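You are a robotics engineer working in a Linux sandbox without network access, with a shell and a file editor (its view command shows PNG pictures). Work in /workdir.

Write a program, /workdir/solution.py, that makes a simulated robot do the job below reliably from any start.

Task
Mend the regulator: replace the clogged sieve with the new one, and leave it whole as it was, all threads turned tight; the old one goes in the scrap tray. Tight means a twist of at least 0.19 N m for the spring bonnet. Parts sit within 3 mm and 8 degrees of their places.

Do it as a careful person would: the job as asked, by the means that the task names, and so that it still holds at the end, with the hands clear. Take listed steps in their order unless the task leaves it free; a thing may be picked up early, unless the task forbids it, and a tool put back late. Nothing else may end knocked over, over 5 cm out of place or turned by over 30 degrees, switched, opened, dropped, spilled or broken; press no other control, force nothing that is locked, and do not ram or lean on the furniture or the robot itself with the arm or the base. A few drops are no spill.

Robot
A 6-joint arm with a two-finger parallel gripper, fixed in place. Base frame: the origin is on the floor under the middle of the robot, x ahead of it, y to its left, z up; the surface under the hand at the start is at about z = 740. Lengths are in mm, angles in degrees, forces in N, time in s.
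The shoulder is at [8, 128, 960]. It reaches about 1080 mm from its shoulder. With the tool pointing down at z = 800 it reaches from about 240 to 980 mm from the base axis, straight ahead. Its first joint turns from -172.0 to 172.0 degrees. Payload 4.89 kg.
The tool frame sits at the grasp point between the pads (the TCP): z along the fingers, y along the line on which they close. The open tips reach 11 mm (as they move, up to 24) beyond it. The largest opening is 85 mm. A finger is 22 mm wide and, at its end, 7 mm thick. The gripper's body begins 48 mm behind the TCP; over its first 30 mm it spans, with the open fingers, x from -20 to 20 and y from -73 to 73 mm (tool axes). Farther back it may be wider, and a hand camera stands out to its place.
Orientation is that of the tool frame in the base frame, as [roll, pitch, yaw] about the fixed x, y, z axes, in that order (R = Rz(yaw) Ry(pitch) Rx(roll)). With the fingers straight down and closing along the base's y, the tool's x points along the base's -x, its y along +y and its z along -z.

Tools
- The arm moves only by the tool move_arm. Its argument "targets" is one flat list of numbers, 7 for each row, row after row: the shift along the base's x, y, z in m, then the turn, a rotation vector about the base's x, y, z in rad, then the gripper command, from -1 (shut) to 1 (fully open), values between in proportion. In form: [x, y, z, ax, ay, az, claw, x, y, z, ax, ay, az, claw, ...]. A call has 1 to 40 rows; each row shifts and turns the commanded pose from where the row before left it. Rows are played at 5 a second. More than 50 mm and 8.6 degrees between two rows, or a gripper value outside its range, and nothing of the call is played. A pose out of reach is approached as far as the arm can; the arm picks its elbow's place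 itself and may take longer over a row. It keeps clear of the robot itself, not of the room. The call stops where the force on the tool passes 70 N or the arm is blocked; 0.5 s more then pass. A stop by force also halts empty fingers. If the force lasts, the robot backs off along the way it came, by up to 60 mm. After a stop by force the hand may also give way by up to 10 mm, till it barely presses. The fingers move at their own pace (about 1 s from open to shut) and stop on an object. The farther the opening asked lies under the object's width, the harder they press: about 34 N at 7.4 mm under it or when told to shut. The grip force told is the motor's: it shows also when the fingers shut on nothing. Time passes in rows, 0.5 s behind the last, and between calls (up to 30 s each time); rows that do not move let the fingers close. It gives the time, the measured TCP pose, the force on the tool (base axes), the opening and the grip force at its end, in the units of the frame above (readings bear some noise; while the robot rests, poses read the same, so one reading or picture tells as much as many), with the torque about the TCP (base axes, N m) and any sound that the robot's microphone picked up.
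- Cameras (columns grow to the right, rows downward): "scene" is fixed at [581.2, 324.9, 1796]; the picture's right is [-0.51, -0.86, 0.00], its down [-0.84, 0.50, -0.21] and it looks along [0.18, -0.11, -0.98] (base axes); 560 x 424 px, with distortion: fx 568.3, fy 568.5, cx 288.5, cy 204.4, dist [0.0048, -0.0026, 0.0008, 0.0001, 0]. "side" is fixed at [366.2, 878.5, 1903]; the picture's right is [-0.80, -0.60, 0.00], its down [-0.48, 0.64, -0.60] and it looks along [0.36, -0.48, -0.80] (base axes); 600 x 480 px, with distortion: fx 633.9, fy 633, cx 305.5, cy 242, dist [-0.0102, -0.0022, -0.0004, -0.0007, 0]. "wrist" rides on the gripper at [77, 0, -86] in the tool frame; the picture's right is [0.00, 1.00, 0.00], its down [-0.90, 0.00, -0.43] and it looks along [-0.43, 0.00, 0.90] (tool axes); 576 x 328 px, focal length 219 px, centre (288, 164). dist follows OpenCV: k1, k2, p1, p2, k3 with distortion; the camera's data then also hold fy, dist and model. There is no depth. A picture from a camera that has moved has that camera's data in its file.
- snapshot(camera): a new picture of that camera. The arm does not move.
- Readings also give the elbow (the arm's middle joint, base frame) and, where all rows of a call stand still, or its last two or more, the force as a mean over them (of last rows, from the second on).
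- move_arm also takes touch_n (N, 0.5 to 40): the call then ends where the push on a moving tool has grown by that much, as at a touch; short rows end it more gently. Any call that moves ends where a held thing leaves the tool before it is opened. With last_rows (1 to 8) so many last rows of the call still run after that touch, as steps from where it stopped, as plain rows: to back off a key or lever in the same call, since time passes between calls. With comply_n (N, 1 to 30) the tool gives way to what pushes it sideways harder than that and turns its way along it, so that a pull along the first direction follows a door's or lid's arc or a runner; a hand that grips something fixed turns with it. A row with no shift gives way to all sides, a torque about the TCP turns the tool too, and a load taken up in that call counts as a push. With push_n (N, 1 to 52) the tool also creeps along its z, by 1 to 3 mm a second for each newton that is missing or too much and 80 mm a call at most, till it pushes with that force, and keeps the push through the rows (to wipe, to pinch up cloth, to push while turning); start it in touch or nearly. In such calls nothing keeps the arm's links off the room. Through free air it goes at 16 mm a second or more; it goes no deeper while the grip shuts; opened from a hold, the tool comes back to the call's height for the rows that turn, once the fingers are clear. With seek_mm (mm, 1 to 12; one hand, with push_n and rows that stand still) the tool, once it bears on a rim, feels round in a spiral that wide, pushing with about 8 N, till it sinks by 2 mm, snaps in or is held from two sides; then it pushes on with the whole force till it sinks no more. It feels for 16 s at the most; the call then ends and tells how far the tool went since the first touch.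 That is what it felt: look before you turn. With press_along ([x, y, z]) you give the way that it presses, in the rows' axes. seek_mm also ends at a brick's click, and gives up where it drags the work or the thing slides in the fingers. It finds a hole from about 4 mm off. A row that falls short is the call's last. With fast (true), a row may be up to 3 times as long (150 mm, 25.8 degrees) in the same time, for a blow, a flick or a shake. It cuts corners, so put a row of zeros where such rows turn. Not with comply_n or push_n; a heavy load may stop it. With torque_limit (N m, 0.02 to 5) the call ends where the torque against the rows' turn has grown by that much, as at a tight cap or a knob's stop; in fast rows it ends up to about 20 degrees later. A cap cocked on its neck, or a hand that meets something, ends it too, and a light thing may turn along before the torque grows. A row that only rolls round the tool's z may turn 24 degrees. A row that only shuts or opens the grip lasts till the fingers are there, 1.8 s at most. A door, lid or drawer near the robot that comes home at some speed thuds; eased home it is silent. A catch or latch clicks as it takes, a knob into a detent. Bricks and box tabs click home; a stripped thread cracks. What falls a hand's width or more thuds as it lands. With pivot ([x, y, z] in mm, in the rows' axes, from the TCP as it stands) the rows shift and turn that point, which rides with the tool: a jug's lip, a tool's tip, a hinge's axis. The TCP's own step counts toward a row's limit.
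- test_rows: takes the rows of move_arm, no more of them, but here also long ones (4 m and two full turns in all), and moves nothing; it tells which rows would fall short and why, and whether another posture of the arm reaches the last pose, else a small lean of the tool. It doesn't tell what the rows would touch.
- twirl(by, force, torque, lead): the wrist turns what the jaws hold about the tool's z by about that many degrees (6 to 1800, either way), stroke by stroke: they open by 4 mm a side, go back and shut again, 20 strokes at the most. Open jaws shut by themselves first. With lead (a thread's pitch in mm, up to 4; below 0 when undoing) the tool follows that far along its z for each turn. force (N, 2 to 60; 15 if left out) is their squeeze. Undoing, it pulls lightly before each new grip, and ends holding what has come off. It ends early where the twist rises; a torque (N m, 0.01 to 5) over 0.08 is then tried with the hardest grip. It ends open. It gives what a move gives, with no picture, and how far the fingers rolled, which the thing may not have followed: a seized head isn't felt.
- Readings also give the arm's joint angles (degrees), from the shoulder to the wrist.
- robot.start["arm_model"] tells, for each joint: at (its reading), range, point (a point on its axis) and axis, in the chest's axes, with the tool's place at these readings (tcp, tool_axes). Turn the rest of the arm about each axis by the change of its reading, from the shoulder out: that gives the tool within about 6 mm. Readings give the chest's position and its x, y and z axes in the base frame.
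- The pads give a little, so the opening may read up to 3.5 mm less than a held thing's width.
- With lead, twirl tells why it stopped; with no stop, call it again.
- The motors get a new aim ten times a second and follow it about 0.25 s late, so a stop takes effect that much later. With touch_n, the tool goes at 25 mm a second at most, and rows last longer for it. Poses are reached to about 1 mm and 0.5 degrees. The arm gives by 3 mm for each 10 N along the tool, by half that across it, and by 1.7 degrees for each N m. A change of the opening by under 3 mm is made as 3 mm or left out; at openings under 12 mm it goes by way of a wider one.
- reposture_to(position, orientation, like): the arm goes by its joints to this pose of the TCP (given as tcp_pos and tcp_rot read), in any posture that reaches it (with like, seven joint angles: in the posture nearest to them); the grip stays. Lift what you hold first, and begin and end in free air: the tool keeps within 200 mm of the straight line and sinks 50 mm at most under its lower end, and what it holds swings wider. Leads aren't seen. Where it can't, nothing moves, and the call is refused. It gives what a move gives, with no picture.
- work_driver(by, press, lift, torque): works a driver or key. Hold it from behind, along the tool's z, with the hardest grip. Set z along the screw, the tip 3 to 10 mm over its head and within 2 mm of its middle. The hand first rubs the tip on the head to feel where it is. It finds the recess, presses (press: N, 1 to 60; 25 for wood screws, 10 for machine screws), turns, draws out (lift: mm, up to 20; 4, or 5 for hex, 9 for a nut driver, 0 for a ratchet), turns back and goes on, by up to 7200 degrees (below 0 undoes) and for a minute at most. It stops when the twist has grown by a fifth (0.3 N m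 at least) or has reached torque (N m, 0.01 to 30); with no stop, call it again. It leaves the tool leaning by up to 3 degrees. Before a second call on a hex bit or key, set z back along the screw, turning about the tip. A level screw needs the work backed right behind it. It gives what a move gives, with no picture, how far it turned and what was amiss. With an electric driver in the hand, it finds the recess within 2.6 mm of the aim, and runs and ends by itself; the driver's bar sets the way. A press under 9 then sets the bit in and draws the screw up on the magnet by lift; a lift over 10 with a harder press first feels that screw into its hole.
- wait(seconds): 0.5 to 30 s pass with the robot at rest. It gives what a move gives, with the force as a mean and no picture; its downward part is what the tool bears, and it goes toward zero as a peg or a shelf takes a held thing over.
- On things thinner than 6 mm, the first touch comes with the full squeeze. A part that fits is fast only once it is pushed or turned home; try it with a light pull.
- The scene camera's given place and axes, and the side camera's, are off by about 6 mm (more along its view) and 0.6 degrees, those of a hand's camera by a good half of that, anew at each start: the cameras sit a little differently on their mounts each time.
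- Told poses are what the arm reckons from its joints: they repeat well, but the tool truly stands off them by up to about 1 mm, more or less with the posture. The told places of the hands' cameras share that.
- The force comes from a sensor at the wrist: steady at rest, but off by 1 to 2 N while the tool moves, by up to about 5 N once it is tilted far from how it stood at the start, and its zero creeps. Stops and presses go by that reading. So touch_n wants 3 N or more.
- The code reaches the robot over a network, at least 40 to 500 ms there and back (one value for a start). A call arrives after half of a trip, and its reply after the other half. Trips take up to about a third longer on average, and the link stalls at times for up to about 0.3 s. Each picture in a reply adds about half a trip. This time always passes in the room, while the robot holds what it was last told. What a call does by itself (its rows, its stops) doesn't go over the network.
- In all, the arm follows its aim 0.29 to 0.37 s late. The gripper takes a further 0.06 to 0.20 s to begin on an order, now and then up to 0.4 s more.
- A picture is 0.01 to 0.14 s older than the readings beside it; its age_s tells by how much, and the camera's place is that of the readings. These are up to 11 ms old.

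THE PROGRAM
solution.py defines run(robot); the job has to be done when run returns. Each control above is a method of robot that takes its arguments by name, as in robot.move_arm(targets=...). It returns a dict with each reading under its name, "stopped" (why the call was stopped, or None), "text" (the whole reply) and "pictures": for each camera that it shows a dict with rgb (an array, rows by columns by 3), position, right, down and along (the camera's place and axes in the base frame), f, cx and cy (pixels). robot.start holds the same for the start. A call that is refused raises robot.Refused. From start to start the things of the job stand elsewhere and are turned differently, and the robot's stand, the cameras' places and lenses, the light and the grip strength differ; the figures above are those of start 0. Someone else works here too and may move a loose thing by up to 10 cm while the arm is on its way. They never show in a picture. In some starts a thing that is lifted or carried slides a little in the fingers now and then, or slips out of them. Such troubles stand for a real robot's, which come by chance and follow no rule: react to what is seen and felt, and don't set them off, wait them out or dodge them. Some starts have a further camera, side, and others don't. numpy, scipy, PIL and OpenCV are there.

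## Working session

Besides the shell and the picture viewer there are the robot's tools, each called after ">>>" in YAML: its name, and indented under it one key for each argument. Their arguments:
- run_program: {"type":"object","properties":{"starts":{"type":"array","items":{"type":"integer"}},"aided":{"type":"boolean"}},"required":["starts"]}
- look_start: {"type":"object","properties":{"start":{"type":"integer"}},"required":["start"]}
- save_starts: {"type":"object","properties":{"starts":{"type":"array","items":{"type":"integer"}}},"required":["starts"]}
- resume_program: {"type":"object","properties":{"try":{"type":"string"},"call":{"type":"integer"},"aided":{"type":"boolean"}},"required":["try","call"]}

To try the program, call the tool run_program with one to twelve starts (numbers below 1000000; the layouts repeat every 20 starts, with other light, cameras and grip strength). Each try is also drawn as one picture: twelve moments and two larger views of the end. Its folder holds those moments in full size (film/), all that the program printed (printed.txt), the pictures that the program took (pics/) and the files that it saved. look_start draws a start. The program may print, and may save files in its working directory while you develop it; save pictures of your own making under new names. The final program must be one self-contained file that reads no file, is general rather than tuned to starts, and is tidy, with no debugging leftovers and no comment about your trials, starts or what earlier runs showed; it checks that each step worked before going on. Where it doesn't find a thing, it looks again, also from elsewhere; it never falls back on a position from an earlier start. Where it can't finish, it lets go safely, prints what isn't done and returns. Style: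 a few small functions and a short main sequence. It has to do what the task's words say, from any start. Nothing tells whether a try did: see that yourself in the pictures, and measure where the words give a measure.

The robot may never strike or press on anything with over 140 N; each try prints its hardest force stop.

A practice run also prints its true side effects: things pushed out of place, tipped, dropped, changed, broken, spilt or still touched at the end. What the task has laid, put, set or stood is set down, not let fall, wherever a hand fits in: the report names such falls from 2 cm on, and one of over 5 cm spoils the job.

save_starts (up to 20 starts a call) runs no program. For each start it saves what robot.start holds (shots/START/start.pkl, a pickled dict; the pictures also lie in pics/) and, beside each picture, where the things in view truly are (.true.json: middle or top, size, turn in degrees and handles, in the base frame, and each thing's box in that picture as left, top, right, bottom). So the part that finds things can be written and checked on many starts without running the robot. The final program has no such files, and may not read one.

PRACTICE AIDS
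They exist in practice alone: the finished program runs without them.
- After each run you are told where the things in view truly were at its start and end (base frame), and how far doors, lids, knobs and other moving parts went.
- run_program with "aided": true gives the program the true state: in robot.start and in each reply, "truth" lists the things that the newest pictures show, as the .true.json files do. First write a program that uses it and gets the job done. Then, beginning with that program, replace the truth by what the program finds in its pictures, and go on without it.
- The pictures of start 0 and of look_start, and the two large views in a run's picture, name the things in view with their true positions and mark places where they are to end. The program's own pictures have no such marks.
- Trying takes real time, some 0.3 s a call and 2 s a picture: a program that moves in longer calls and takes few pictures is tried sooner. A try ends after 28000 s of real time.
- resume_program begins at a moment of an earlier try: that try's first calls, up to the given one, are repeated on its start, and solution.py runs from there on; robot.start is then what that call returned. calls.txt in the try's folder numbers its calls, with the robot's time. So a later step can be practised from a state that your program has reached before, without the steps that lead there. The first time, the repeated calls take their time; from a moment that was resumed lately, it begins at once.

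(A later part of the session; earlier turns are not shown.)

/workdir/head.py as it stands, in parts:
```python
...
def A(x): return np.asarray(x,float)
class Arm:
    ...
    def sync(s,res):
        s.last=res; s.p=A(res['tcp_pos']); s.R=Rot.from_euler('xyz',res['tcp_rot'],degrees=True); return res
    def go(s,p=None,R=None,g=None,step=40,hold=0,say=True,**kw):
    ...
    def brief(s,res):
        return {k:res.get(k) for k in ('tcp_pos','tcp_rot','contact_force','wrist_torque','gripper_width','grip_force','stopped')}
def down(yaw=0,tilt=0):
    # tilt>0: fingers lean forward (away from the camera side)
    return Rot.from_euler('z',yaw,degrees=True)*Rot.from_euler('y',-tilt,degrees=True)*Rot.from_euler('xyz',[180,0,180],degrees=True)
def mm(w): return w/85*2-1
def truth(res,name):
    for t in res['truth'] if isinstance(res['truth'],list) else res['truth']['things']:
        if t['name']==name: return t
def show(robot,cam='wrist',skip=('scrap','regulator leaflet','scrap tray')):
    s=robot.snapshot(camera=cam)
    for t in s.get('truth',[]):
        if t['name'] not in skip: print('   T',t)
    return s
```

View /workdir/runs/004_start6/film.png

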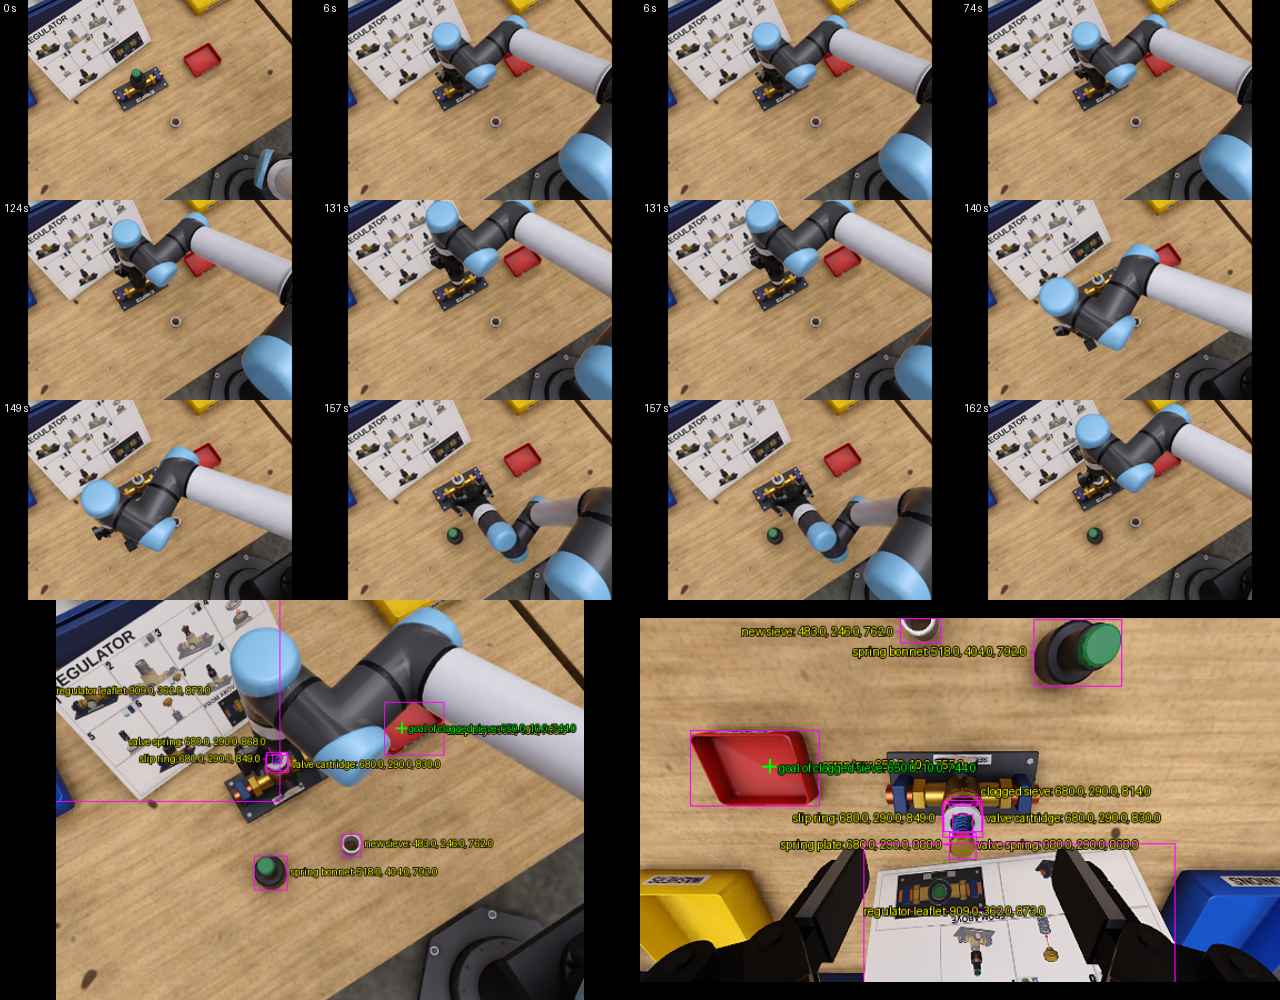

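```bash
cd /workdir; python3 - <<'E'
s=open('head.py').read()
s=s.replace("""        return {k:res.get(k) for k in ('tcp_pos','tcp_rot','contact_force','wrist_torque','gripper_width','grip_force','stopped')}""",
"""        return ' '.join(str(res.get(k))[:60] for k in ('tcp_pos','tcp_rot','contact_force','wrist_torque','gripper_width','grip_force','stopped'))+' '+str(res.get('sound',''))""")
s=s.replace("print('   T',t)","print('   T',t['name'],t.get('centre'),t.get('tilt'),t.get('yaw'),t.get('foot_top_z'))")
s=s.replace("def show(robot,cam='wrist',","def show(robot,only=None,cam='wrist',").replace("not in skip:","not in skip and (only is None or t['name'] in only):")
open('head.py','w').write(s)
E
cat head.py > solution.py; cat >> solution.py <<'E'
def run(robot):
    a=Arm(robot)
    x,y=680,290
    for w in (85,41,24):
        a.go([500,100,900],g=mm(w),say=False); a.go([500,100,775],hold=3,say=False)
        a.go([500,100,745],touch_n=4,step=1); a.go([500,100,800],say=False)
    a.go([500,100,1000],say=False)
    parts=[('spring plate',24,913,880,[480,130]),('valve spring',19,886,848,[480,50]),('slip ring',41,869.5,845,[480,-30]),('valve cartridge',41,861,800,[480,-110]),('clogged sieve',35,850.5,792,[480,-190])]
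    for n,w,z,foot,(px,py) in parts:
        print('==',n)
        a.go([x,y,970],down(0),g=mm(w+16),say=False)
        a.go([x,y,z],hold=1,step=15)
        a.go(g=mm(w-4),hold=4)
        show(robot,[n])
        a.go([x,y,z+20],step=3)
        a.go([x,y,z+70],step=10)
        show(robot,[n])
        a.go([px,py,970],say=False)
        zz=740+z-foot
        a.go([px,py,zz+8])
        a.go([px,py,zz-5],step=1,touch_n=3)
        show(robot,[n])
        a.go(g=mm(w+16),hold=3)
        show(robot,[n])
        a.go([px,py,900],step=15,say=False)
        show(robot,[n])
        a.go([x-40,y,970],g=1,say=False)
        a.go([x,y,900],down(0,20),say=False); show(robot,[])
        a.go([x-40,y,970],down(0,0),say=False)
    a.go([x+70,y,900]); show(robot)
    a.go([x,y,1000])
E
```

```text
(no output)
```

>>> resume_program:
  try: "004_start6"
  call: 34
  aided: true

```text
start 6: the program ran to its end; ended at 344 s after 111 calls; force stops 0; side effects: none; picture: runs/005_start6/film.png
truly, at the start (base frame, mm): new sieve middle [483.0, 246.0, 762.0], turned -130.0 degrees; spring bonnet middle [680.0, 290.0, 865.0], turned -90.0 degrees; scrap top [650.0, 10.0, 744.0], turned -90.0 degrees
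truly, at the end (base frame, mm): new sieve middle [483.0, 246.0, 762.0], turned -130.0 degrees; valve cartridge middle [551.0, 131.0, 759.0], turned -8.0 degrees; slip ring middle [479.0, -30.0, 744.0], turned -90.0 degrees; valve spring middle [479.0, 51.0, 760.0], turned -90.0 degrees; spring plate middle [480.0, 130.0, 749.0], turned -90.0 degrees; spring bonnet middle [519.0, 420.0, 792.0], turned -90.0 degrees; scrap top [650.0, 10.0, 744.0], turned -90.0 degrees; regulator leaflet middle [909.0, 362.0, 873.0], turned -82.0 degrees; scrap tray middle [650.0, 10.0, 755.0], turned -90.0 degrees
 -179.9] [0.4, 1.1, -1.4] [-0.13, 0.07, -0.01] 41.1 17.8 None 
go [680. 290. 931.] {} -> [680.0, 290.0, 931.1] [179.9, -0.3, -179.9] [0.2, 0.4, -1.3] [-0.05, 0.03, -0.01] 41.1 17.2 None 
   T valve cartridge [679.0, 289.0, 900.0] 0 -90.0 [870.0, 930.0]
go [ 480. -110.  809.] {} -> [480.1, -110.2, 808.7] [179.8, -0.2, -179.9] [0.2, 0.7, 0.0] [-0.1, 0.03, 0.01] 37.5 0.0 None 
go [ 480. -110.  796.] {'touch_n': 3} -> [480.4, -109.6, 795.9] [179.8, -0.2, -179.9] [0.7, 0.6, 0.2] [-0.09, 0.1, 0.01] 37.5 0.1 None 
   T valve cartridge [551.0, 131.0, 759.0] 79 -8.0 [726.0, 792.0]
go [ 480.4 -109.6  795.9] {} -> [480.4, -109.6, 795.9] [179.8, -0.2, -179.9] [0.6, 0.5, 0.1] [-0.07, 0.09, 0.01] 56.7 0.1 None 
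   T valve cartridge [551.0, 131.0, 759.0] 79 -8.0 [726.0, 792.0]
   T valve cartridge [551.0, 131.0, 759.0] 79 -8.0 [726.0, 792.0]
== clogged sieve
go [680.  290.  850.5] {} -> [680.6, 289.9, 851.0] [179.9, -0.1, 179.7] [0.3, 0.4, 0.3] [-0.03, 0.04, 0.02] 51.3 0.0 None 
go [680.6 289.9 851. ] {} -> [680.6, 289.9, 851.0] [179.9, -0.1, 179.7] [0.5, 0.3, 0.6] [-0.03, 0.06, 0.01] 35.1 17.3 None 
   T clogged sieve [680.0, 290.0, 815.0] 0 -90.0 [792.0, 837.0]
go [680.  290.  870.5] {} -> [679.5, 290.4, 870.2] [179.9, -0.1, 179.7] [0.6, 0.3, -0.6] [-0.01, 0.0, -0.02] 35.1 17.4 None 
go [680.  290.  920.5] {} -> [679.9, 289.3, 920.5] [179.9, -0.2, 179.7] [0.2, 0.3, -0.5] [-0.02, 0.02, -0.01] 35.1 17.1 None 
   T clogged sieve [679.0, 289.0, 884.0] 0 -90.0 [861.0, 906.0]
go [ 480.  -190.   806.5] {} -> [479.9, -189.3, 806.2] [-180.0, -0.1, 179.7] [0.0, 0.0, -0.1] [0.01, 0.01, 0.0] 35.1 17.5 None 
go [ 480.  -190.   793.5] {'touch_n': 3} -> [480.3, -189.8, 798.9] [179.9, -0.2, 179.7] [0.0, 0.6, 0.8] [-0.1, 0.0, 0.01] 35.1 17.2 stopped in row 10: the force on the tool changed by as much  
   T clogged sieve [480.0, -190.0, 763.0] 0 -90.0 [740.0, 785.0]
go [ 480.3 -189.8  798.9] {} -> [480.3, -189.7, 798.9] [179.9, -0.2, 179.7] [-0.2, 0.5, 0.6] [-0.06, -0.03, 0.0] 50.7 0.1 None 
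   T clogged sieve [480.0, -189.0, 762.0] 0 -90.0 [740.0, 785.0]
   T clogged sieve [480.0, -189.0, 762.0] 0 -90.0 [740.0, 785.0]
go [750. 290. 900.] {} -> [750.5, 289.5, 900.3] [179.9, -0.1, -179.9] [-0.6, -0.4, 0.1] [0.06, -0.08, 0.01] 85.2 0.1 None 
   T new sieve [483.0, 246.0, 762.0] 0 -130.0 [740.0, 785.0]
   T spring bonnet [519.0, 420.0, 792.0] 0 -90.0 [740.0, 844.0]
go [ 680.  290. 1000.] {} -> [679.9, 290.2, 1000.1] [179.8, 0.2, -179.9] [0.3, 0.2, 0.1] [-0.03, 0.04, -0.02] 85.2 0.0 None
```

```bash
cd /workdir; head -52 runs/005_start6/printed.txt; ls runs/005_start6/pics/*.png | tr '\n' ' ' | sed 's#runs/005_start6/pics/##g'
```

```text
go [500. 100. 745.] {'touch_n': 4} -> [500.7, 99.7, 751.2] [-180.0, 0.1, 179.9] [0.4, 0.5, 0.9] [-0.04, 0.05, 0.01] 85.2 0.5 stopped in row 26: the force on the tool changed by as much  
go [500. 100. 745.] {'touch_n': 4} -> [500.0, 99.9, 762.3] [-180.0, 0.0, 179.9] [0.5, 0.5, 1.0] [-0.06, 0.06, 0.01] 41.1 0.1 stopped in row 15: the force on the tool changed by as much  
go [500. 100. 745.] {'touch_n': 4} -> [500.0, 99.6, 764.3] [-180.0, 0.0, 179.9] [0.1, 0.3, 0.6] [-0.03, 0.0, 0.0] 24.0 0.0 stopped in row 13: the force on the tool changed by as much  
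== spring plate
go [680. 290. 913.] {} -> [680.0, 290.4, 913.3] [-180.0, 0.0, 179.9] [0.2, 0.4, 0.2] [-0.04, 0.01, 0.01] 39.9 0.1 None 
go [680.  290.4 913.3] {} -> [680.0, 290.4, 913.4] [-180.0, 0.0, 179.9] [0.3, 0.4, 0.6] [-0.05, 0.02, 0.01] 23.7 17.4 None 
   T spring plate [680.0, 290.0, 888.0] 0 -90.0 [880.0, 897.0]
go [680. 290. 933.] {} -> [680.7, 289.7, 932.9] [-180.0, 0.0, 179.9] [-0.2, 1.0, -0.4] [-0.13, -0.03, 0.0] 23.7 17.1 None 
go [680. 290. 983.] {} -> [679.4, 290.3, 983.3] [-180.0, 0.0, 179.9] [-0.1, 0.5, -1.3] [-0.06, -0.01, -0.02] 23.7 16.7 None 
   T spring plate [680.0, 290.0, 959.0] 0 -90.0 [950.0, 967.0]
go [480. 130. 781.] {} -> [480.3, 130.1, 781.2] [-179.9, 0.0, 179.9] [0.6, 0.0, -0.2] [0.01, 0.05, 0.0] 23.7 16.9 None 
go [480. 130. 768.] {'touch_n': 3} -> [480.7, 130.1, 773.1] [-180.0, 0.0, 179.9] [-0.2, 0.6, 0.8] [-0.06, -0.02, 0.0] 23.7 17.5 stopped in row 12: the force on the tool changed by as much  
   T spring plate [480.0, 130.0, 749.0] 0 -90.0 [740.0, 757.0]
go [480.7 130.1 773.1] {} -> [480.7, 130.1, 773.1] [-179.9, 0.0, 179.9] [0.0, 0.5, 0.6] [-0.06, 0.0, 0.0] 39.6 0.0 None 
   T spring plate [480.0, 130.0, 749.0] 0 -90.0 [740.0, 757.0]
   T spring plate [480.0, 130.0, 749.0] 0 -90.0 [740.0, 757.0]
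== valve spring
go [680. 290. 886.] {} -> [680.7, 290.1, 885.9] [179.7, -0.2, 180.0] [0.4, 0.6, 0.3] [-0.08, 0.03, 0.02] 35.1 0.1 None 
go [680.7 290.1 885.9] {} -> [680.7, 290.1, 885.9] [179.7, -0.2, 180.0] [0.5, 0.5, 0.6] [-0.06, 0.04, 0.01] 18.9 17.1 None 
   T valve spring [680.0, 290.0, 868.0] 0 -90.0 [848.0, 888.0]
go [680. 290. 906.] {} -> [679.6, 290.0, 906.7] [179.7, -0.2, 180.0] [0.0, 0.2, -0.9] [-0.02, 0.0, 0.0] 18.9 17.6 None 
go [680. 290. 956.] {} -> [680.0, 289.5, 955.9] [179.8, -0.2, 180.0] [-0.4, 0.3, -1.0] [-0.03, -0.07, -0.01] 18.9 17.0 None 
   T valve spring [679.0, 289.0, 938.0] 0 -90.0 [918.0, 958.0]
go [480.  50. 786.] {} -> [479.8, 50.6, 786.3] [179.8, -0.2, 180.0] [-0.2, 0.3, 0.6] [-0.04, -0.04, 0.01] 18.9 17.3 None 
go [480.  50. 773.] {'touch_n': 3} -> [479.7, 50.6, 777.7] [179.8, -0.2, 180.0] [0.5, 0.0, 0.8] [0.02, 0.05, 0.02] 18.9 16.9 stopped in row 11: the force on the tool changed by as much  
   T valve spring [479.0, 51.0, 760.0] 0 -90.0 [740.0, 780.0]
go [479.7  50.6 777.7] {} -> [479.7, 50.6, 777.7] [179.8, -0.2, 180.0] [0.3, -0.1, 0.6] [0.04, 0.04, 0.02] 35.1 0.2 None 
   T valve spring [479.0, 51.0, 760.0] 0 -90.0 [740.0, 780.0]
   T valve spring [479.0, 51.0, 760.0] 0 -90.0 [740.0, 780.0]
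== slip ring
go [680.  290.  869.5] {} -> [680.6, 289.8, 870.3] [179.9, 0.2, 180.0] [0.2, 0.4, 0.1] [-0.06, 0.02, 0.02] 57.3 0.2 None 
go [680.6 289.8 870.3] {} -> [680.1, 290.0, 870.3] [179.8, 0.2, 180.0] [0.0, 0.1, 0.7] [-0.01, 0.0, 0.02] 40.5 17.0 None 
   T slip ring [679.0, 290.0, 849.0] 0 -90.0 [845.0, 853.0]
go [680.  290.  889.5] {} -> [680.0, 290.1, 888.9] [179.8, 0.1, 180.0] [0.7, 0.4, -0.3] [-0.07, 0.08, -0.01] 40.5 17.4 None 
go [680.  290.  939.5] {} -> [679.9, 290.1, 939.6] [179.8, 0.2, 180.0] [-0.4, 0.4, -0.9] [-0.04, -0.09, -0.01] 40.5 17.1 None 
   T slip ring [679.0, 290.0, 918.0] 0 -90.0 [914.0, 922.0]
go [480.  -30.  772.5] {} -> [480.2, -30.1, 773.1] [179.9, 0.2, 180.0] [0.2, 0.5, 0.4] [-0.07, 0.02, 0.01] 40.5 17.1 None 
go [480.  -30.  759.5] {'touch_n': 3} -> [480.2, -30.1, 765.2] [179.9, 0.2, 180.0] [0.1, 0.1, 0.8] [-0.02, -0.02, 0.02] 40.5 17.4 stopped in row 10: the force on the tool changed by as much  
   T slip ring [479.0, -30.0, 744.0] 0 -90.0 [740.0, 748.0]
go [480.2 -30.1 765.2] {} -> [480.2, -30.0, 765.2] [179.9, 0.2, 180.0] [0.4, 0.6, 0.7] [-0.07, 0.03, 0.01] 56.7 0.0 None 
   T slip ring [479.0, -30.0, 744.0] 0 -90.0 [740.0, 748.0]
   T slip ring [479.0, -30.0, 744.0] 0 -90.0 [740.0, 748.0]
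== valve cartridge
go [680. 290. 861.] {} -> [680.5, 290.7, 861.3] [179.9, -0.3, -179.9] [0.3, 0.3, 0.5] [-0.04, 0.04, 0.02] 56.7 0.0 None 
go [680.5 290.7 861.3] {} -> [680.5, 290.7, 861.4] [179.9, -0.3, -179.9] [0.3, 0.5, 0.5] [-0.06, 0.06, 0.02] 41.1 17.3 None 
   T valve cartridge [680.0, 290.0, 830.0] 0 -90.0 [800.0, 860.0]
go [680. 290. 881.] {} -> [679.4, 290.2, 880.9] [179.9, -0.3, -179.9] [0.4, 1.1, -1.4] [-0.13, 0.07, -0.01] 41.1 17.8 None 
go [680. 290. 931.] {} -> [680.0, 290.0, 931.1] [179.9, -0.3, -179.9] [0.2, 0.4, -1.3] [-0.05, 0.03, -0.01] 41.1 17.2 None 
   T valve cartridge [679.0, 289.0, 900.0] 0 -90.0 [870.0, 930.0]
go [ 480. -110.  809.] {} -> [480.1, -110.2, 808.7] [179.8, -0.2, -179.9] [0.2, 0.7, 0.0] [-0.1, 0.03, 0.01] 37.5 0.0 None 
go [ 480. -110.  796.] {'touch_n': 3} -> [480.4, -109.6, 795.9] [179.8, -0.2, -179.9] [0.7, 0.6, 0.2] [-0.09, 0.1, 0.01] 37.5 0.1 None 
   T valve cartridge [551.0, 131.0, 759.0] 79 -8.0 [726.0, 792.0]
065_wrist.png 068_wrist.png 073_wrist.png 075_wrist.png 077_wrist.png 081_wrist.png 086_wrist.png 090_wrist.png 094_wrist.png 096_wrist.png 099_wrist.png 102_wrist.png 107_wrist.png 111_wrist.png 115_wrist.png 117_wrist.png 120_wrist.png 123_wrist.png 128_wrist.png 132_wrist.png 136_wrist.png 138_wrist.png 140_wrist.png 144_wrist.png 149_wrist.png 152_wrist.png 157_wrist.png 159_wrist.png 161_wrist.png 164_wrist.png 168_wrist.png 
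```

```bash
cd /workdir; cat > crop.py <<'E'
import sys,cv2,numpy as np
# crop.py out cols scale x0 y0 x1 y1 files  (wrist pictures flipped first)
out,cols,sc=sys.argv[1],int(sys.argv[2]),float(sys.argv[3]); x0,y0,x1,y1=map(int,sys.argv[4:8]); fs=sys.argv[8:]
ims=[]
for f in fs:
    im=cv2.imread(f)
    if 'wrist' in f: im=im[::-1,::-1]
    im=cv2.resize(im[y0:y1,x0:x1],None,fx=sc,fy=sc,interpolation=cv2.INTER_CUBIC)
    cv2.putText(im,f.split('/')[-1],(3,14),0,0.45,(255,0,255),1)
    ims.append(im)
while len(ims)%cols: ims.append(ims[0]*0)
cv2.imwrite(out,np.vstack([np.hstack(ims[i:i+cols]) for i in range(0,len(ims),cols)]))
E
P=runs/005_start6/pics; python3 crop.py v/a.png 5 2 200 30 376 230 $(for i in 068 077 081 090 099 102 111 120 123 132 144 152 161 164 168; do echo $P/${i}_wrist.png; done)
```

```text
(no output)
```

View /workdir/v/a.png

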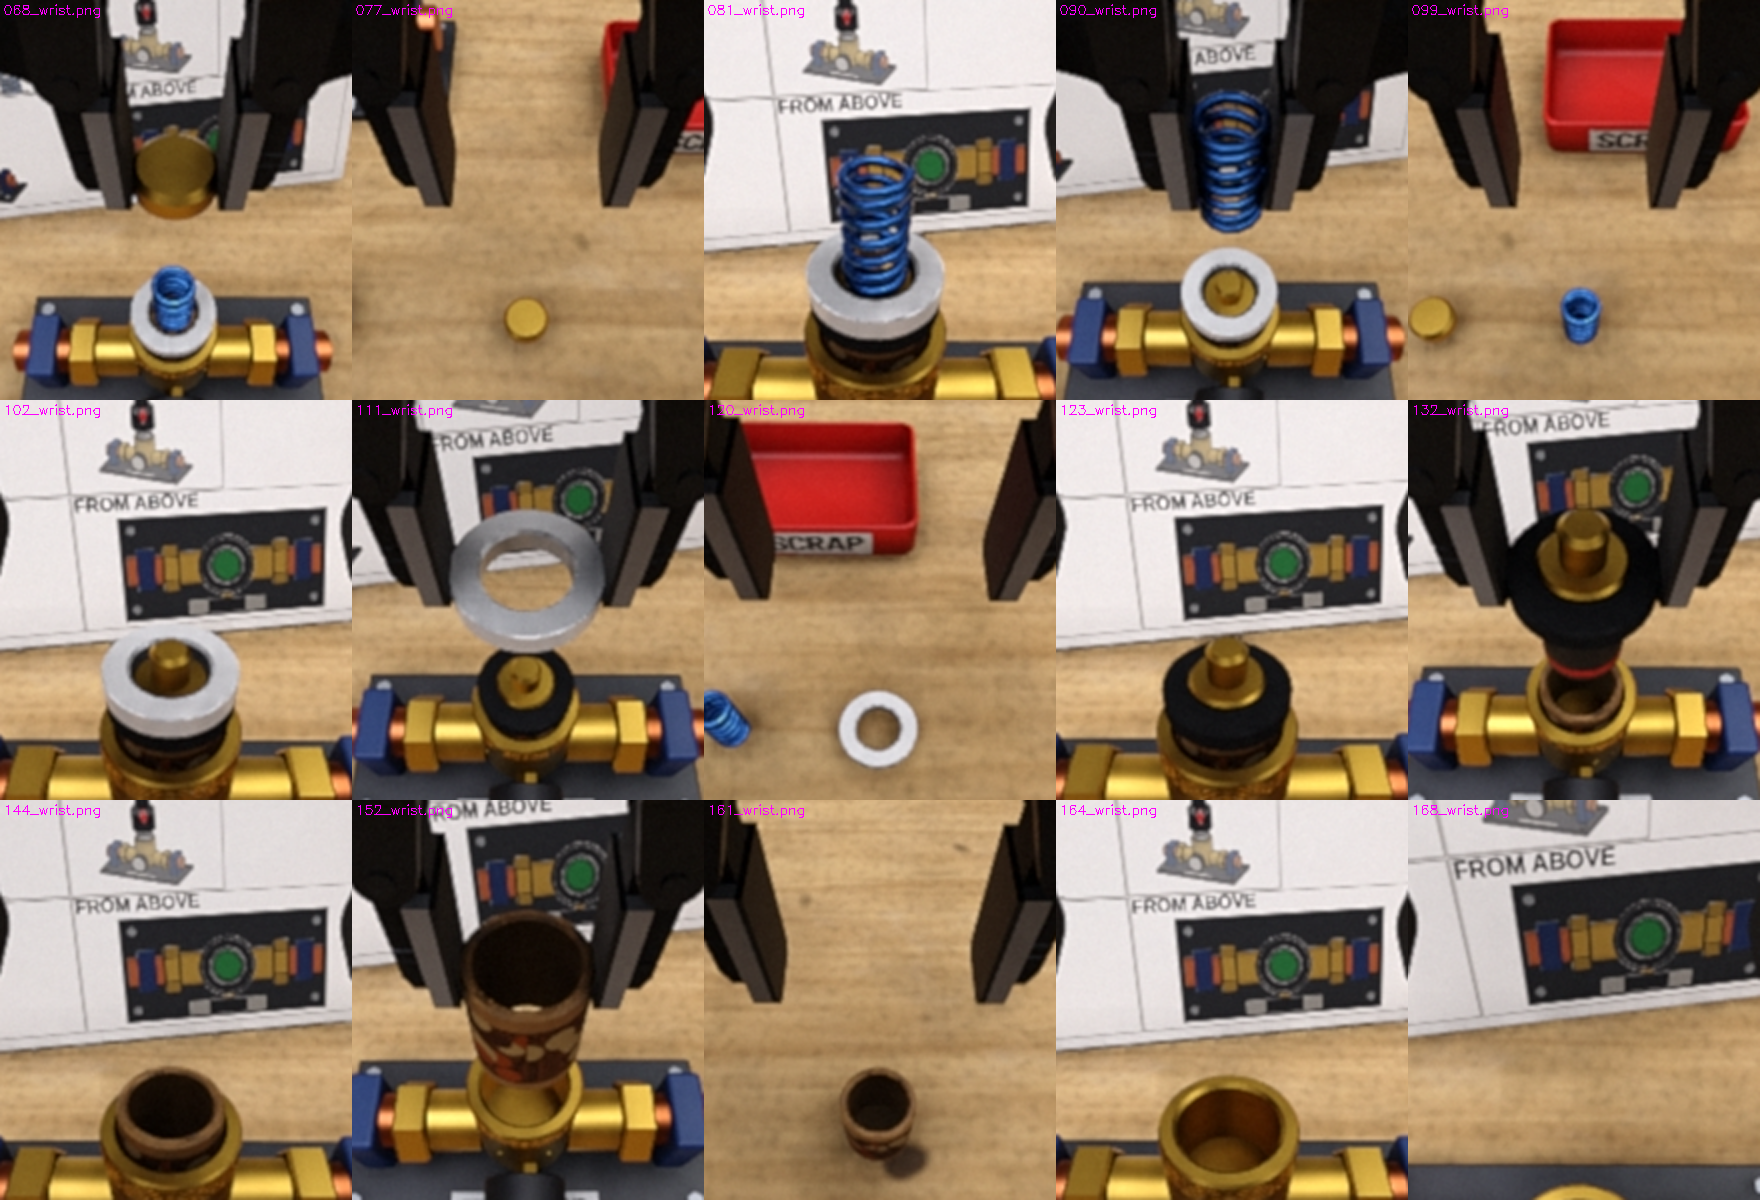

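```bash
cd /workdir; tail -3 runs/005_start6/calls.txt; cat head.py > solution.py; cat >> solution.py <<'E'
def run(robot):
    a=Arm(robot)
    s=show(robot,cam='scene')
    x,y,_=truth(s,'valve cartridge')['centre']
    for yaw in (90,0):
        R=down(yaw,-20)
        off=R.apply([77,0,-86])
        a.go([x-off[0],y-off[1],900],R,say=False)
        a.go([x-off[0],y-off[1],800],R,hold=1); show(robot,['valve cartridge'])
        a.go([x-off[0],y-off[1],900],R,say=False)
    a.go([560,130,1000],down(0),say=False)
    R=down(0,-20);off=R.apply([77,0,-86])
    a.go([680-off[0],290,1000],R,say=False)
    a.go([680-off[0],290,860],R,hold=1); show(robot,[])
    a.go([680-off[0],290,1000],R,say=False)
    for x,y in ((483,246),(480,130),(479,-30)):
        a.go([x-off[0],y,900],R,say=False)
        a.go([x-off[0],y,810],R,hold=1); show(robot,[])
        a.go([x-off[0],y,900],R,say=False)
    a.go([519,420,950],down(0))
    a.go([519,420,900],down(0))
    a.go([519,420,815],down(0)); a.go(g=-1,hold=5); a.go([519,420,1000])
    a.go([519,420,1100],down(45,80)); show(robot,[],cam='side'); show(robot,[],cam='scene')
E
```

```text
143 342.5 s move_arm
144 342.6 s snapshot
145 344.3 s move_arm
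```

>>> resume_program:
  try: "005_start6"
  call: 145
  aided: true

```text
start 6: the program ran to its end; ended at 396 s after 34 calls; force stops 0; side effects: pr bonnet is still touched; picture: runs/006_start6/film.png
truly, at the start (base frame, mm): new sieve middle [483.0, 246.0, 762.0], turned -130.0 degrees; spring bonnet middle [680.0, 290.0, 865.0], turned -90.0 degrees; scrap top [650.0, 10.0, 744.0], turned -90.0 degrees
truly, at the end (base frame, mm): new sieve middle [483.0, 246.0, 762.0], turned -130.0 degrees; valve cartridge middle [438.0, -194.0, 770.0], turned -90.0 degrees; slip ring middle [479.0, -30.0, 744.0], turned -90.0 degrees; valve spring middle [479.0, 51.0, 760.0], turned -90.0 degrees; spring plate middle [480.0, 130.0, 749.0], turned -90.0 degrees; spring bonnet middle [534.0, 435.0, 1095.0], turned -45.0 degrees; clogged sieve middle [680.0, 290.0, 814.0], turned -90.0 degrees; scrap top [650.0, 10.0, 744.0], turned -90.0 degrees
   T new sieve [483.0, 246.0, 762.0] 0 -130.0 [740.0, 785.0]
   T valve cartridge [438.0, -194.0, 770.0] 0 -90.0 [740.0, 800.0]
   T slip ring [479.0, -30.0, 744.0] 0 -90.0 [740.0, 748.0]
   T valve spring [479.0, 51.0, 760.0] 0 -90.0 [740.0, 780.0]
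   T spring plate [480.0, 130.0, 749.0] 0 -90.0 [740.0, 757.0]
   T spring bonnet [519.0, 420.0, 792.0] 0 -90.0 [740.0, 844.0]
   T clogged sieve [680.0, 290.0, 814.0] 0 -90.0 [792.0, 837.0]
go [ 438.  -151.1  800. ] {} -> [438.7, -151.5, 800.5] [179.9, -20.3, -89.9] [0.1, -1.0, 0.2] [0.16, 0.01, -0.03] 85.2 0.0 None 
   T valve cartridge [438.0, -194.0, 770.0] 0 -90.0 [740.0, 800.0]
go [ 480.9 -194.   800. ] {} -> [480.9, -193.9, 799.9] [179.5, -19.9, -179.7] [1.4, -0.5, -0.5] [0.11, 0.21, 0.0] 85.2 0.0 None 
   T valve cartridge [438.0, -194.0, 770.0] 0 -90.0 [740.0, 800.0]
go [722.9 290.  860. ] {} -> [723.3, 290.6, 859.9] [-180.0, -20.1, 180.0] [1.0, -0.1, 0.0] [0.02, 0.15, 0.03] 85.2 0.0 None 
go [525.9 246.  810. ] {} -> [525.6, 246.4, 809.8] [-180.0, -20.1, 179.9] [0.5, -0.4, 0.0] [0.06, 0.06, 0.01] 85.2 0.1 None 
go [522.9 130.  810. ] {} -> [522.3, 130.1, 810.7] [-179.7, -19.9, -179.6] [0.9, -0.2, 0.0] [0.06, 0.13, 0.01] 85.2 0.0 None 
go [521.9 -30.  810. ] {} -> [522.1, -29.3, 809.8] [-179.8, -20.1, 179.7] [0.4, -0.5, -0.3] [0.09, 0.06, 0.0] 85.2 0.0 None 
go [519. 420. 950.] {} -> [518.9, 420.2, 949.2] [-179.9, 0.1, 180.0] [0.1, 1.1, 0.7] [-0.14, -0.01, 0.0] 85.2 0.0 None 
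go [519. 420. 900.] {} -> [519.7, 419.8, 900.6] [179.9, 0.1, 180.0] [-0.7, 0.7, 0.7] [-0.11, -0.09, 0.01] 85.2 0.0 None 
go [519. 420. 815.] {} -> [518.9, 420.1, 814.9] [-179.9, -0.1, 180.0] [-0.2, 0.0, 1.0] [0.02, -0.04, 0.0] 85.2 0.0 None 
go [518.9 420.1 814.9] {} -> [518.8, 420.1, 814.8] [-179.9, 0.0, 180.0] [-0.5, 0.6, 1.0] [-0.04, -0.06, -0.01] 34.8 29.9 None 
go [ 519.  420. 1000.] {} -> [518.6, 420.0, 999.9] [-179.9, -0.1, 180.0] [-0.5, 0.9, -2.1] [-0.12, -0.07, -0.03] 34.8 29.6 None 
go [ 519.  420. 1100.] {} -> [518.9, 420.2, 1099.3] [178.9, 80.1, -136.1] [-1.3, 1.2, 2.6] [-0.49, 0.34, -0.25] 34.8 30.1 None
```

```bash
cd /workdir; P=runs/006_start6/pics; ls $P/*.png | tr '\n' ' '; python3 crop.py v/a.png 3 3 188 110 388 290 $(ls $P/*wrist.png | tail -6)
```

```text
runs/006_start6/pics/171_scene.png runs/006_start6/pics/174_wrist.png runs/006_start6/pics/178_wrist.png runs/006_start6/pics/184_wrist.png runs/006_start6/pics/188_wrist.png runs/006_start6/pics/192_wrist.png runs/006_start6/pics/196_wrist.png runs/006_start6/pics/205_side.png runs/006_start6/pics/206_scene.png 
```

View /workdir/v/a.png

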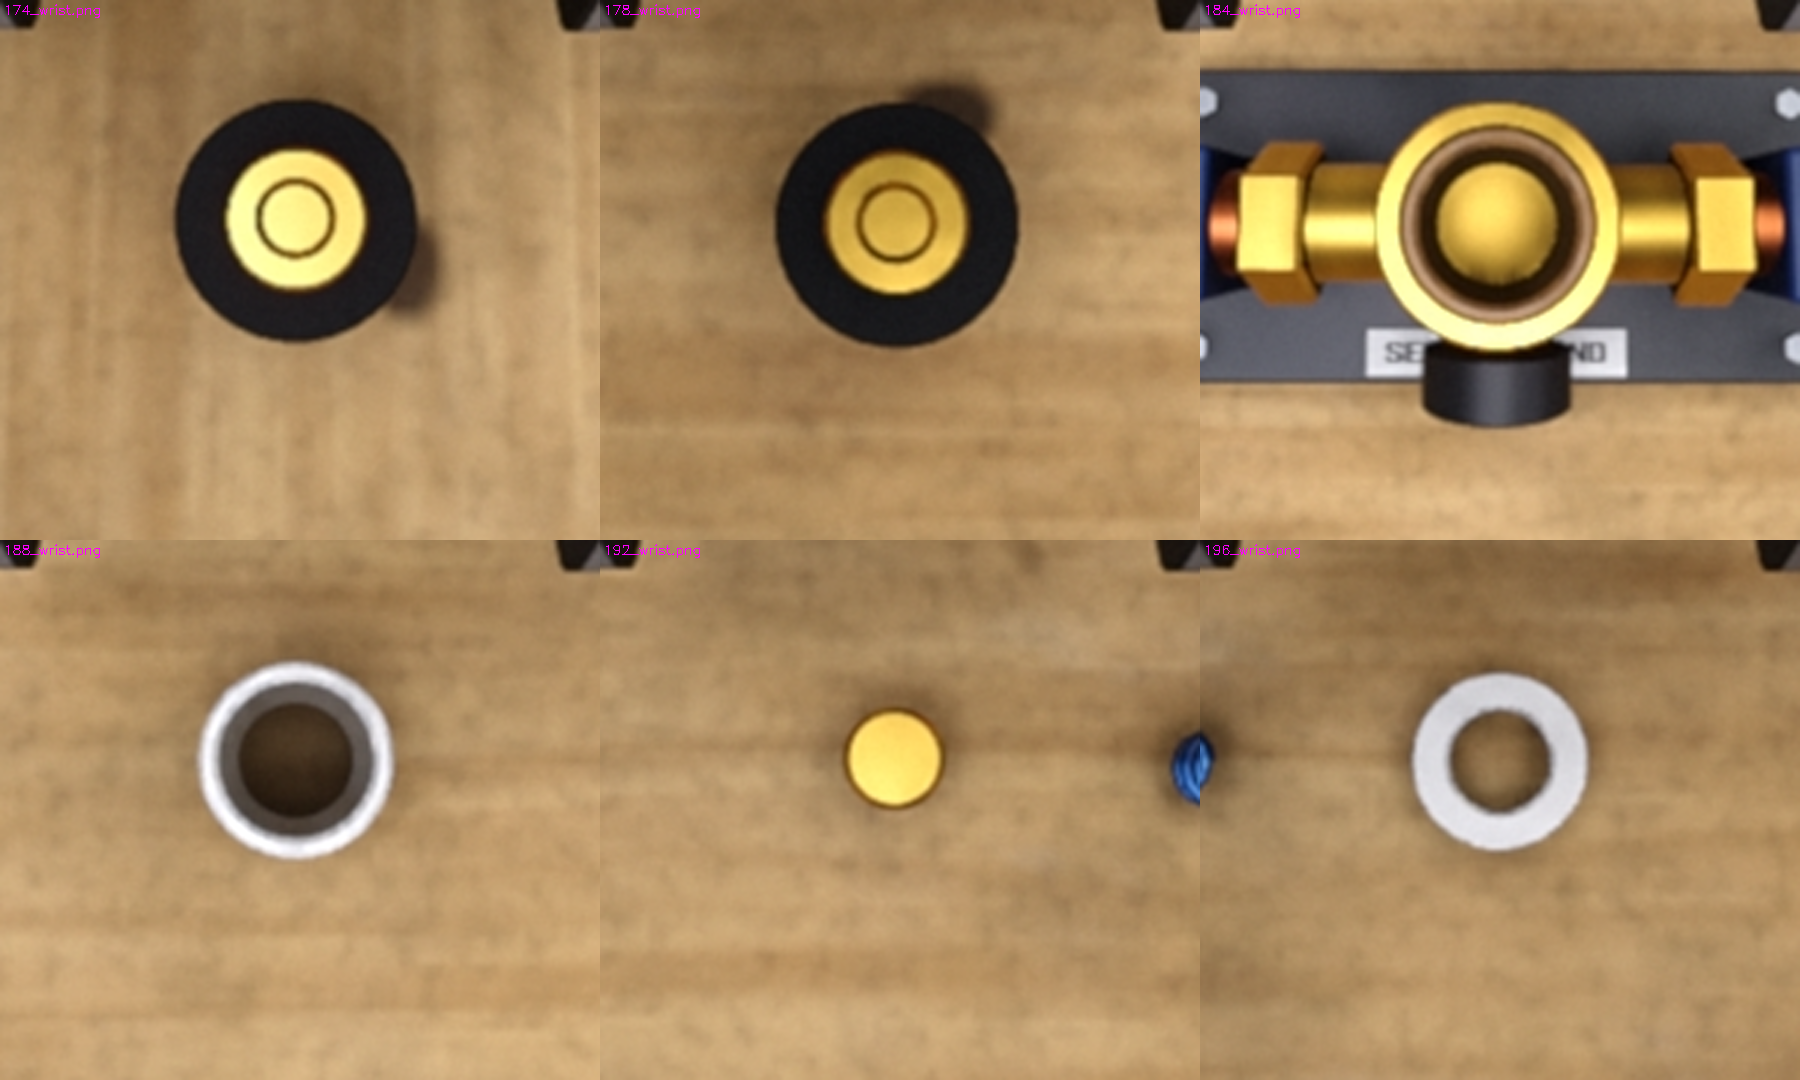

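```bash
cd /workdir; cat head.py > solution.py; cat >> solution.py <<'E'
KNOWN={}
def see(robot,cam='wrist'):
    s=robot.snapshot(camera=cam)
    for t in s['truth']: KNOWN[t['name']]=t
    return s
def inhand(a,n,tag):
    see(a.r); t=KNOWN[n]
    print('   H',tag,n,(A(t['centre'])-a.p).round(1),'tilt',t['tilt'],'w',a.last['gripper_width'],'t',a.last['time_s'], [(k[6:9],(A(KNOWN[k]['centre'])-A(t['centre'])).tolist(),KNOWN[k]['tilt']) for k in ('slip ring','valve spring','spring plate')] if n=='valve cartridge' else '')
    if a.last['grip_force']<3: 
        a.r.wait(seconds=3); show(a.r,cam='scene'); show(a.r); raise StopIteration
def go(a,*p,**k):
    r=a.go(*p,say=False,**k)
    if r['stopped'] and 'touch_n' not in k: print('   STOP',r['stopped'],r['tcp_pos'],[l for l in r['text'].split('\n') if 'sound' in l or 'heard' in l])
    return r
def fine(a,p):
    for i in range(3):
        go(a,p,down(0),hold=1)
        if np.linalg.norm(a.p-A(p))<0.3: break
def pick(a,n,w,grip_z,safe):
    x,y,_=KNOWN[n]['centre']
    go(a,[a.p[0],a.p[1],max(safe,a.p[2])]); go(a,[x,y,safe],down(0),g=mm(w+24)); see(a.r)
    x2,y2,_=KNOWN[n]['centre']
    if abs(x2-x)+abs(y2-y)>2: print('   MOVED',n,x,y,KNOWN[n],[(k,KNOWN[k]['centre'],KNOWN[k]['tilt']) for k in ('slip ring','valve spring','spring plate') if k in KNOWN])
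    go(a,[x2,y2,safe]); see(a.r)
    x,y,_=KNOWN[n]['centre']
    if abs(x2-x)+abs(y2-y)>2: print('   MOVED2',n,KNOWN[n])
    z=KNOWN[n]['foot_top_z'][0]+grip_z
    go(a,[x,y,z+10],step=20); fine(a,[x,y,z]); go(a,g=mm(w-9),hold=3); inhand(a,n,'grip')
    go(a,[x,y,z+40],step=6); go(a,[x,y,safe],step=20); inhand(a,n,'lift')
def put(a,n,w,xy,z,safe,over=12):
    go(a,[*xy,safe],down(0),step=25); inhand(a,n,'carry')
    go(a,[*xy,z+over],step=20); fine(a,[*xy,z+over]); inhand(a,n,'low')
    r=a.go([*xy,z-4],touch_n=4,step=2)
    if a.p[2]>z+2:
        r=a.sync(a.r.move_arm(targets=[0,0,0,0,0,0,a.g]*3,push_n=8,seek_mm=5)); print('   SEEK',a.brief(r),r['text'].split('\n')[-2:])
    inhand(a,n,'down')
def release(a,w,safe):
    go(a,g=mm(w+20),hold=2); go(a,[a.p[0],a.p[1],safe],step=20); see(a.r)
def job(robot):
    a=Arm(robot)
    for t in robot.start['truth']: KNOWN[t['name']]=t
    x,y,_=KNOWN['spring bonnet']['centre']; reg=A([x,y])
    s=A(KNOWN['new sieve']['centre'][:2])
    spots=[reg+d for d in ([-130,-60],[-130,-190],[-130,70],[-130,200]) if np.linalg.norm(reg+d-s)>110]
    go(a,[x,y,1000],down(0),g=mm(60)); go(a,[x,y,900]); fine(a,[x,y,887])
    for i in range(4):
        r=a.sync(robot.twirl(by=-1500,force=30,lead=-2)); print('twirl',a.brief(r),r['fingers rolled'],r['time_s'])
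        if r['grip_force']>3: break
    a.g=mm(26)
    inhand(a,'spring bonnet','off')
    go(a,[x,y,985],step=10); inhand(a,'spring bonnet','lift')
    go(a,None,Rot.from_euler('z',-80,degrees=True)*a.R)
    put(a,'spring bonnet',35,spots[1],740+74,985); release(a,35,960)
    go(a,[x,y,960]); see(robot)
    pick(a,'valve cartridge',41,54,940); put(a,'valve cartridge',41,spots[0],740+54,940); release(a,41,930)
    pick(a,'clogged sieve',35,58,930); put(a,'clogged sieve',35,KNOWN['scrap']['top'][:2],744+58,930); release(a,35,930)
    pick(a,'new sieve',35,58,930); put(a,'new sieve',35,reg,792+58,930,over=40); release(a,35,940)
    pick(a,'valve cartridge',41,54,940); put(a,'valve cartridge',41,reg,800+54,940,over=44); release(a,41,960)
    pick(a,'spring bonnet',35,74,990); put(a,'spring bonnet',35,reg,813+74+7,990,over=85)
    for i in range(4):
        r=a.sync(robot.twirl(by=1500,force=30,lead=2,torque=0.3)); print('twirl',a.brief(r),r['stopped'],r['fingers rolled'],r['time_s'])
        show(robot,['spring bonnet'])
        if r['stopped']: break
    a.g=mm(60); release(a,40,1000)
def run(robot):
    try: job(robot)
    except StopIteration: print('LOST')
E
cp solution.py aided1.py
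```

```text
(no output)
```

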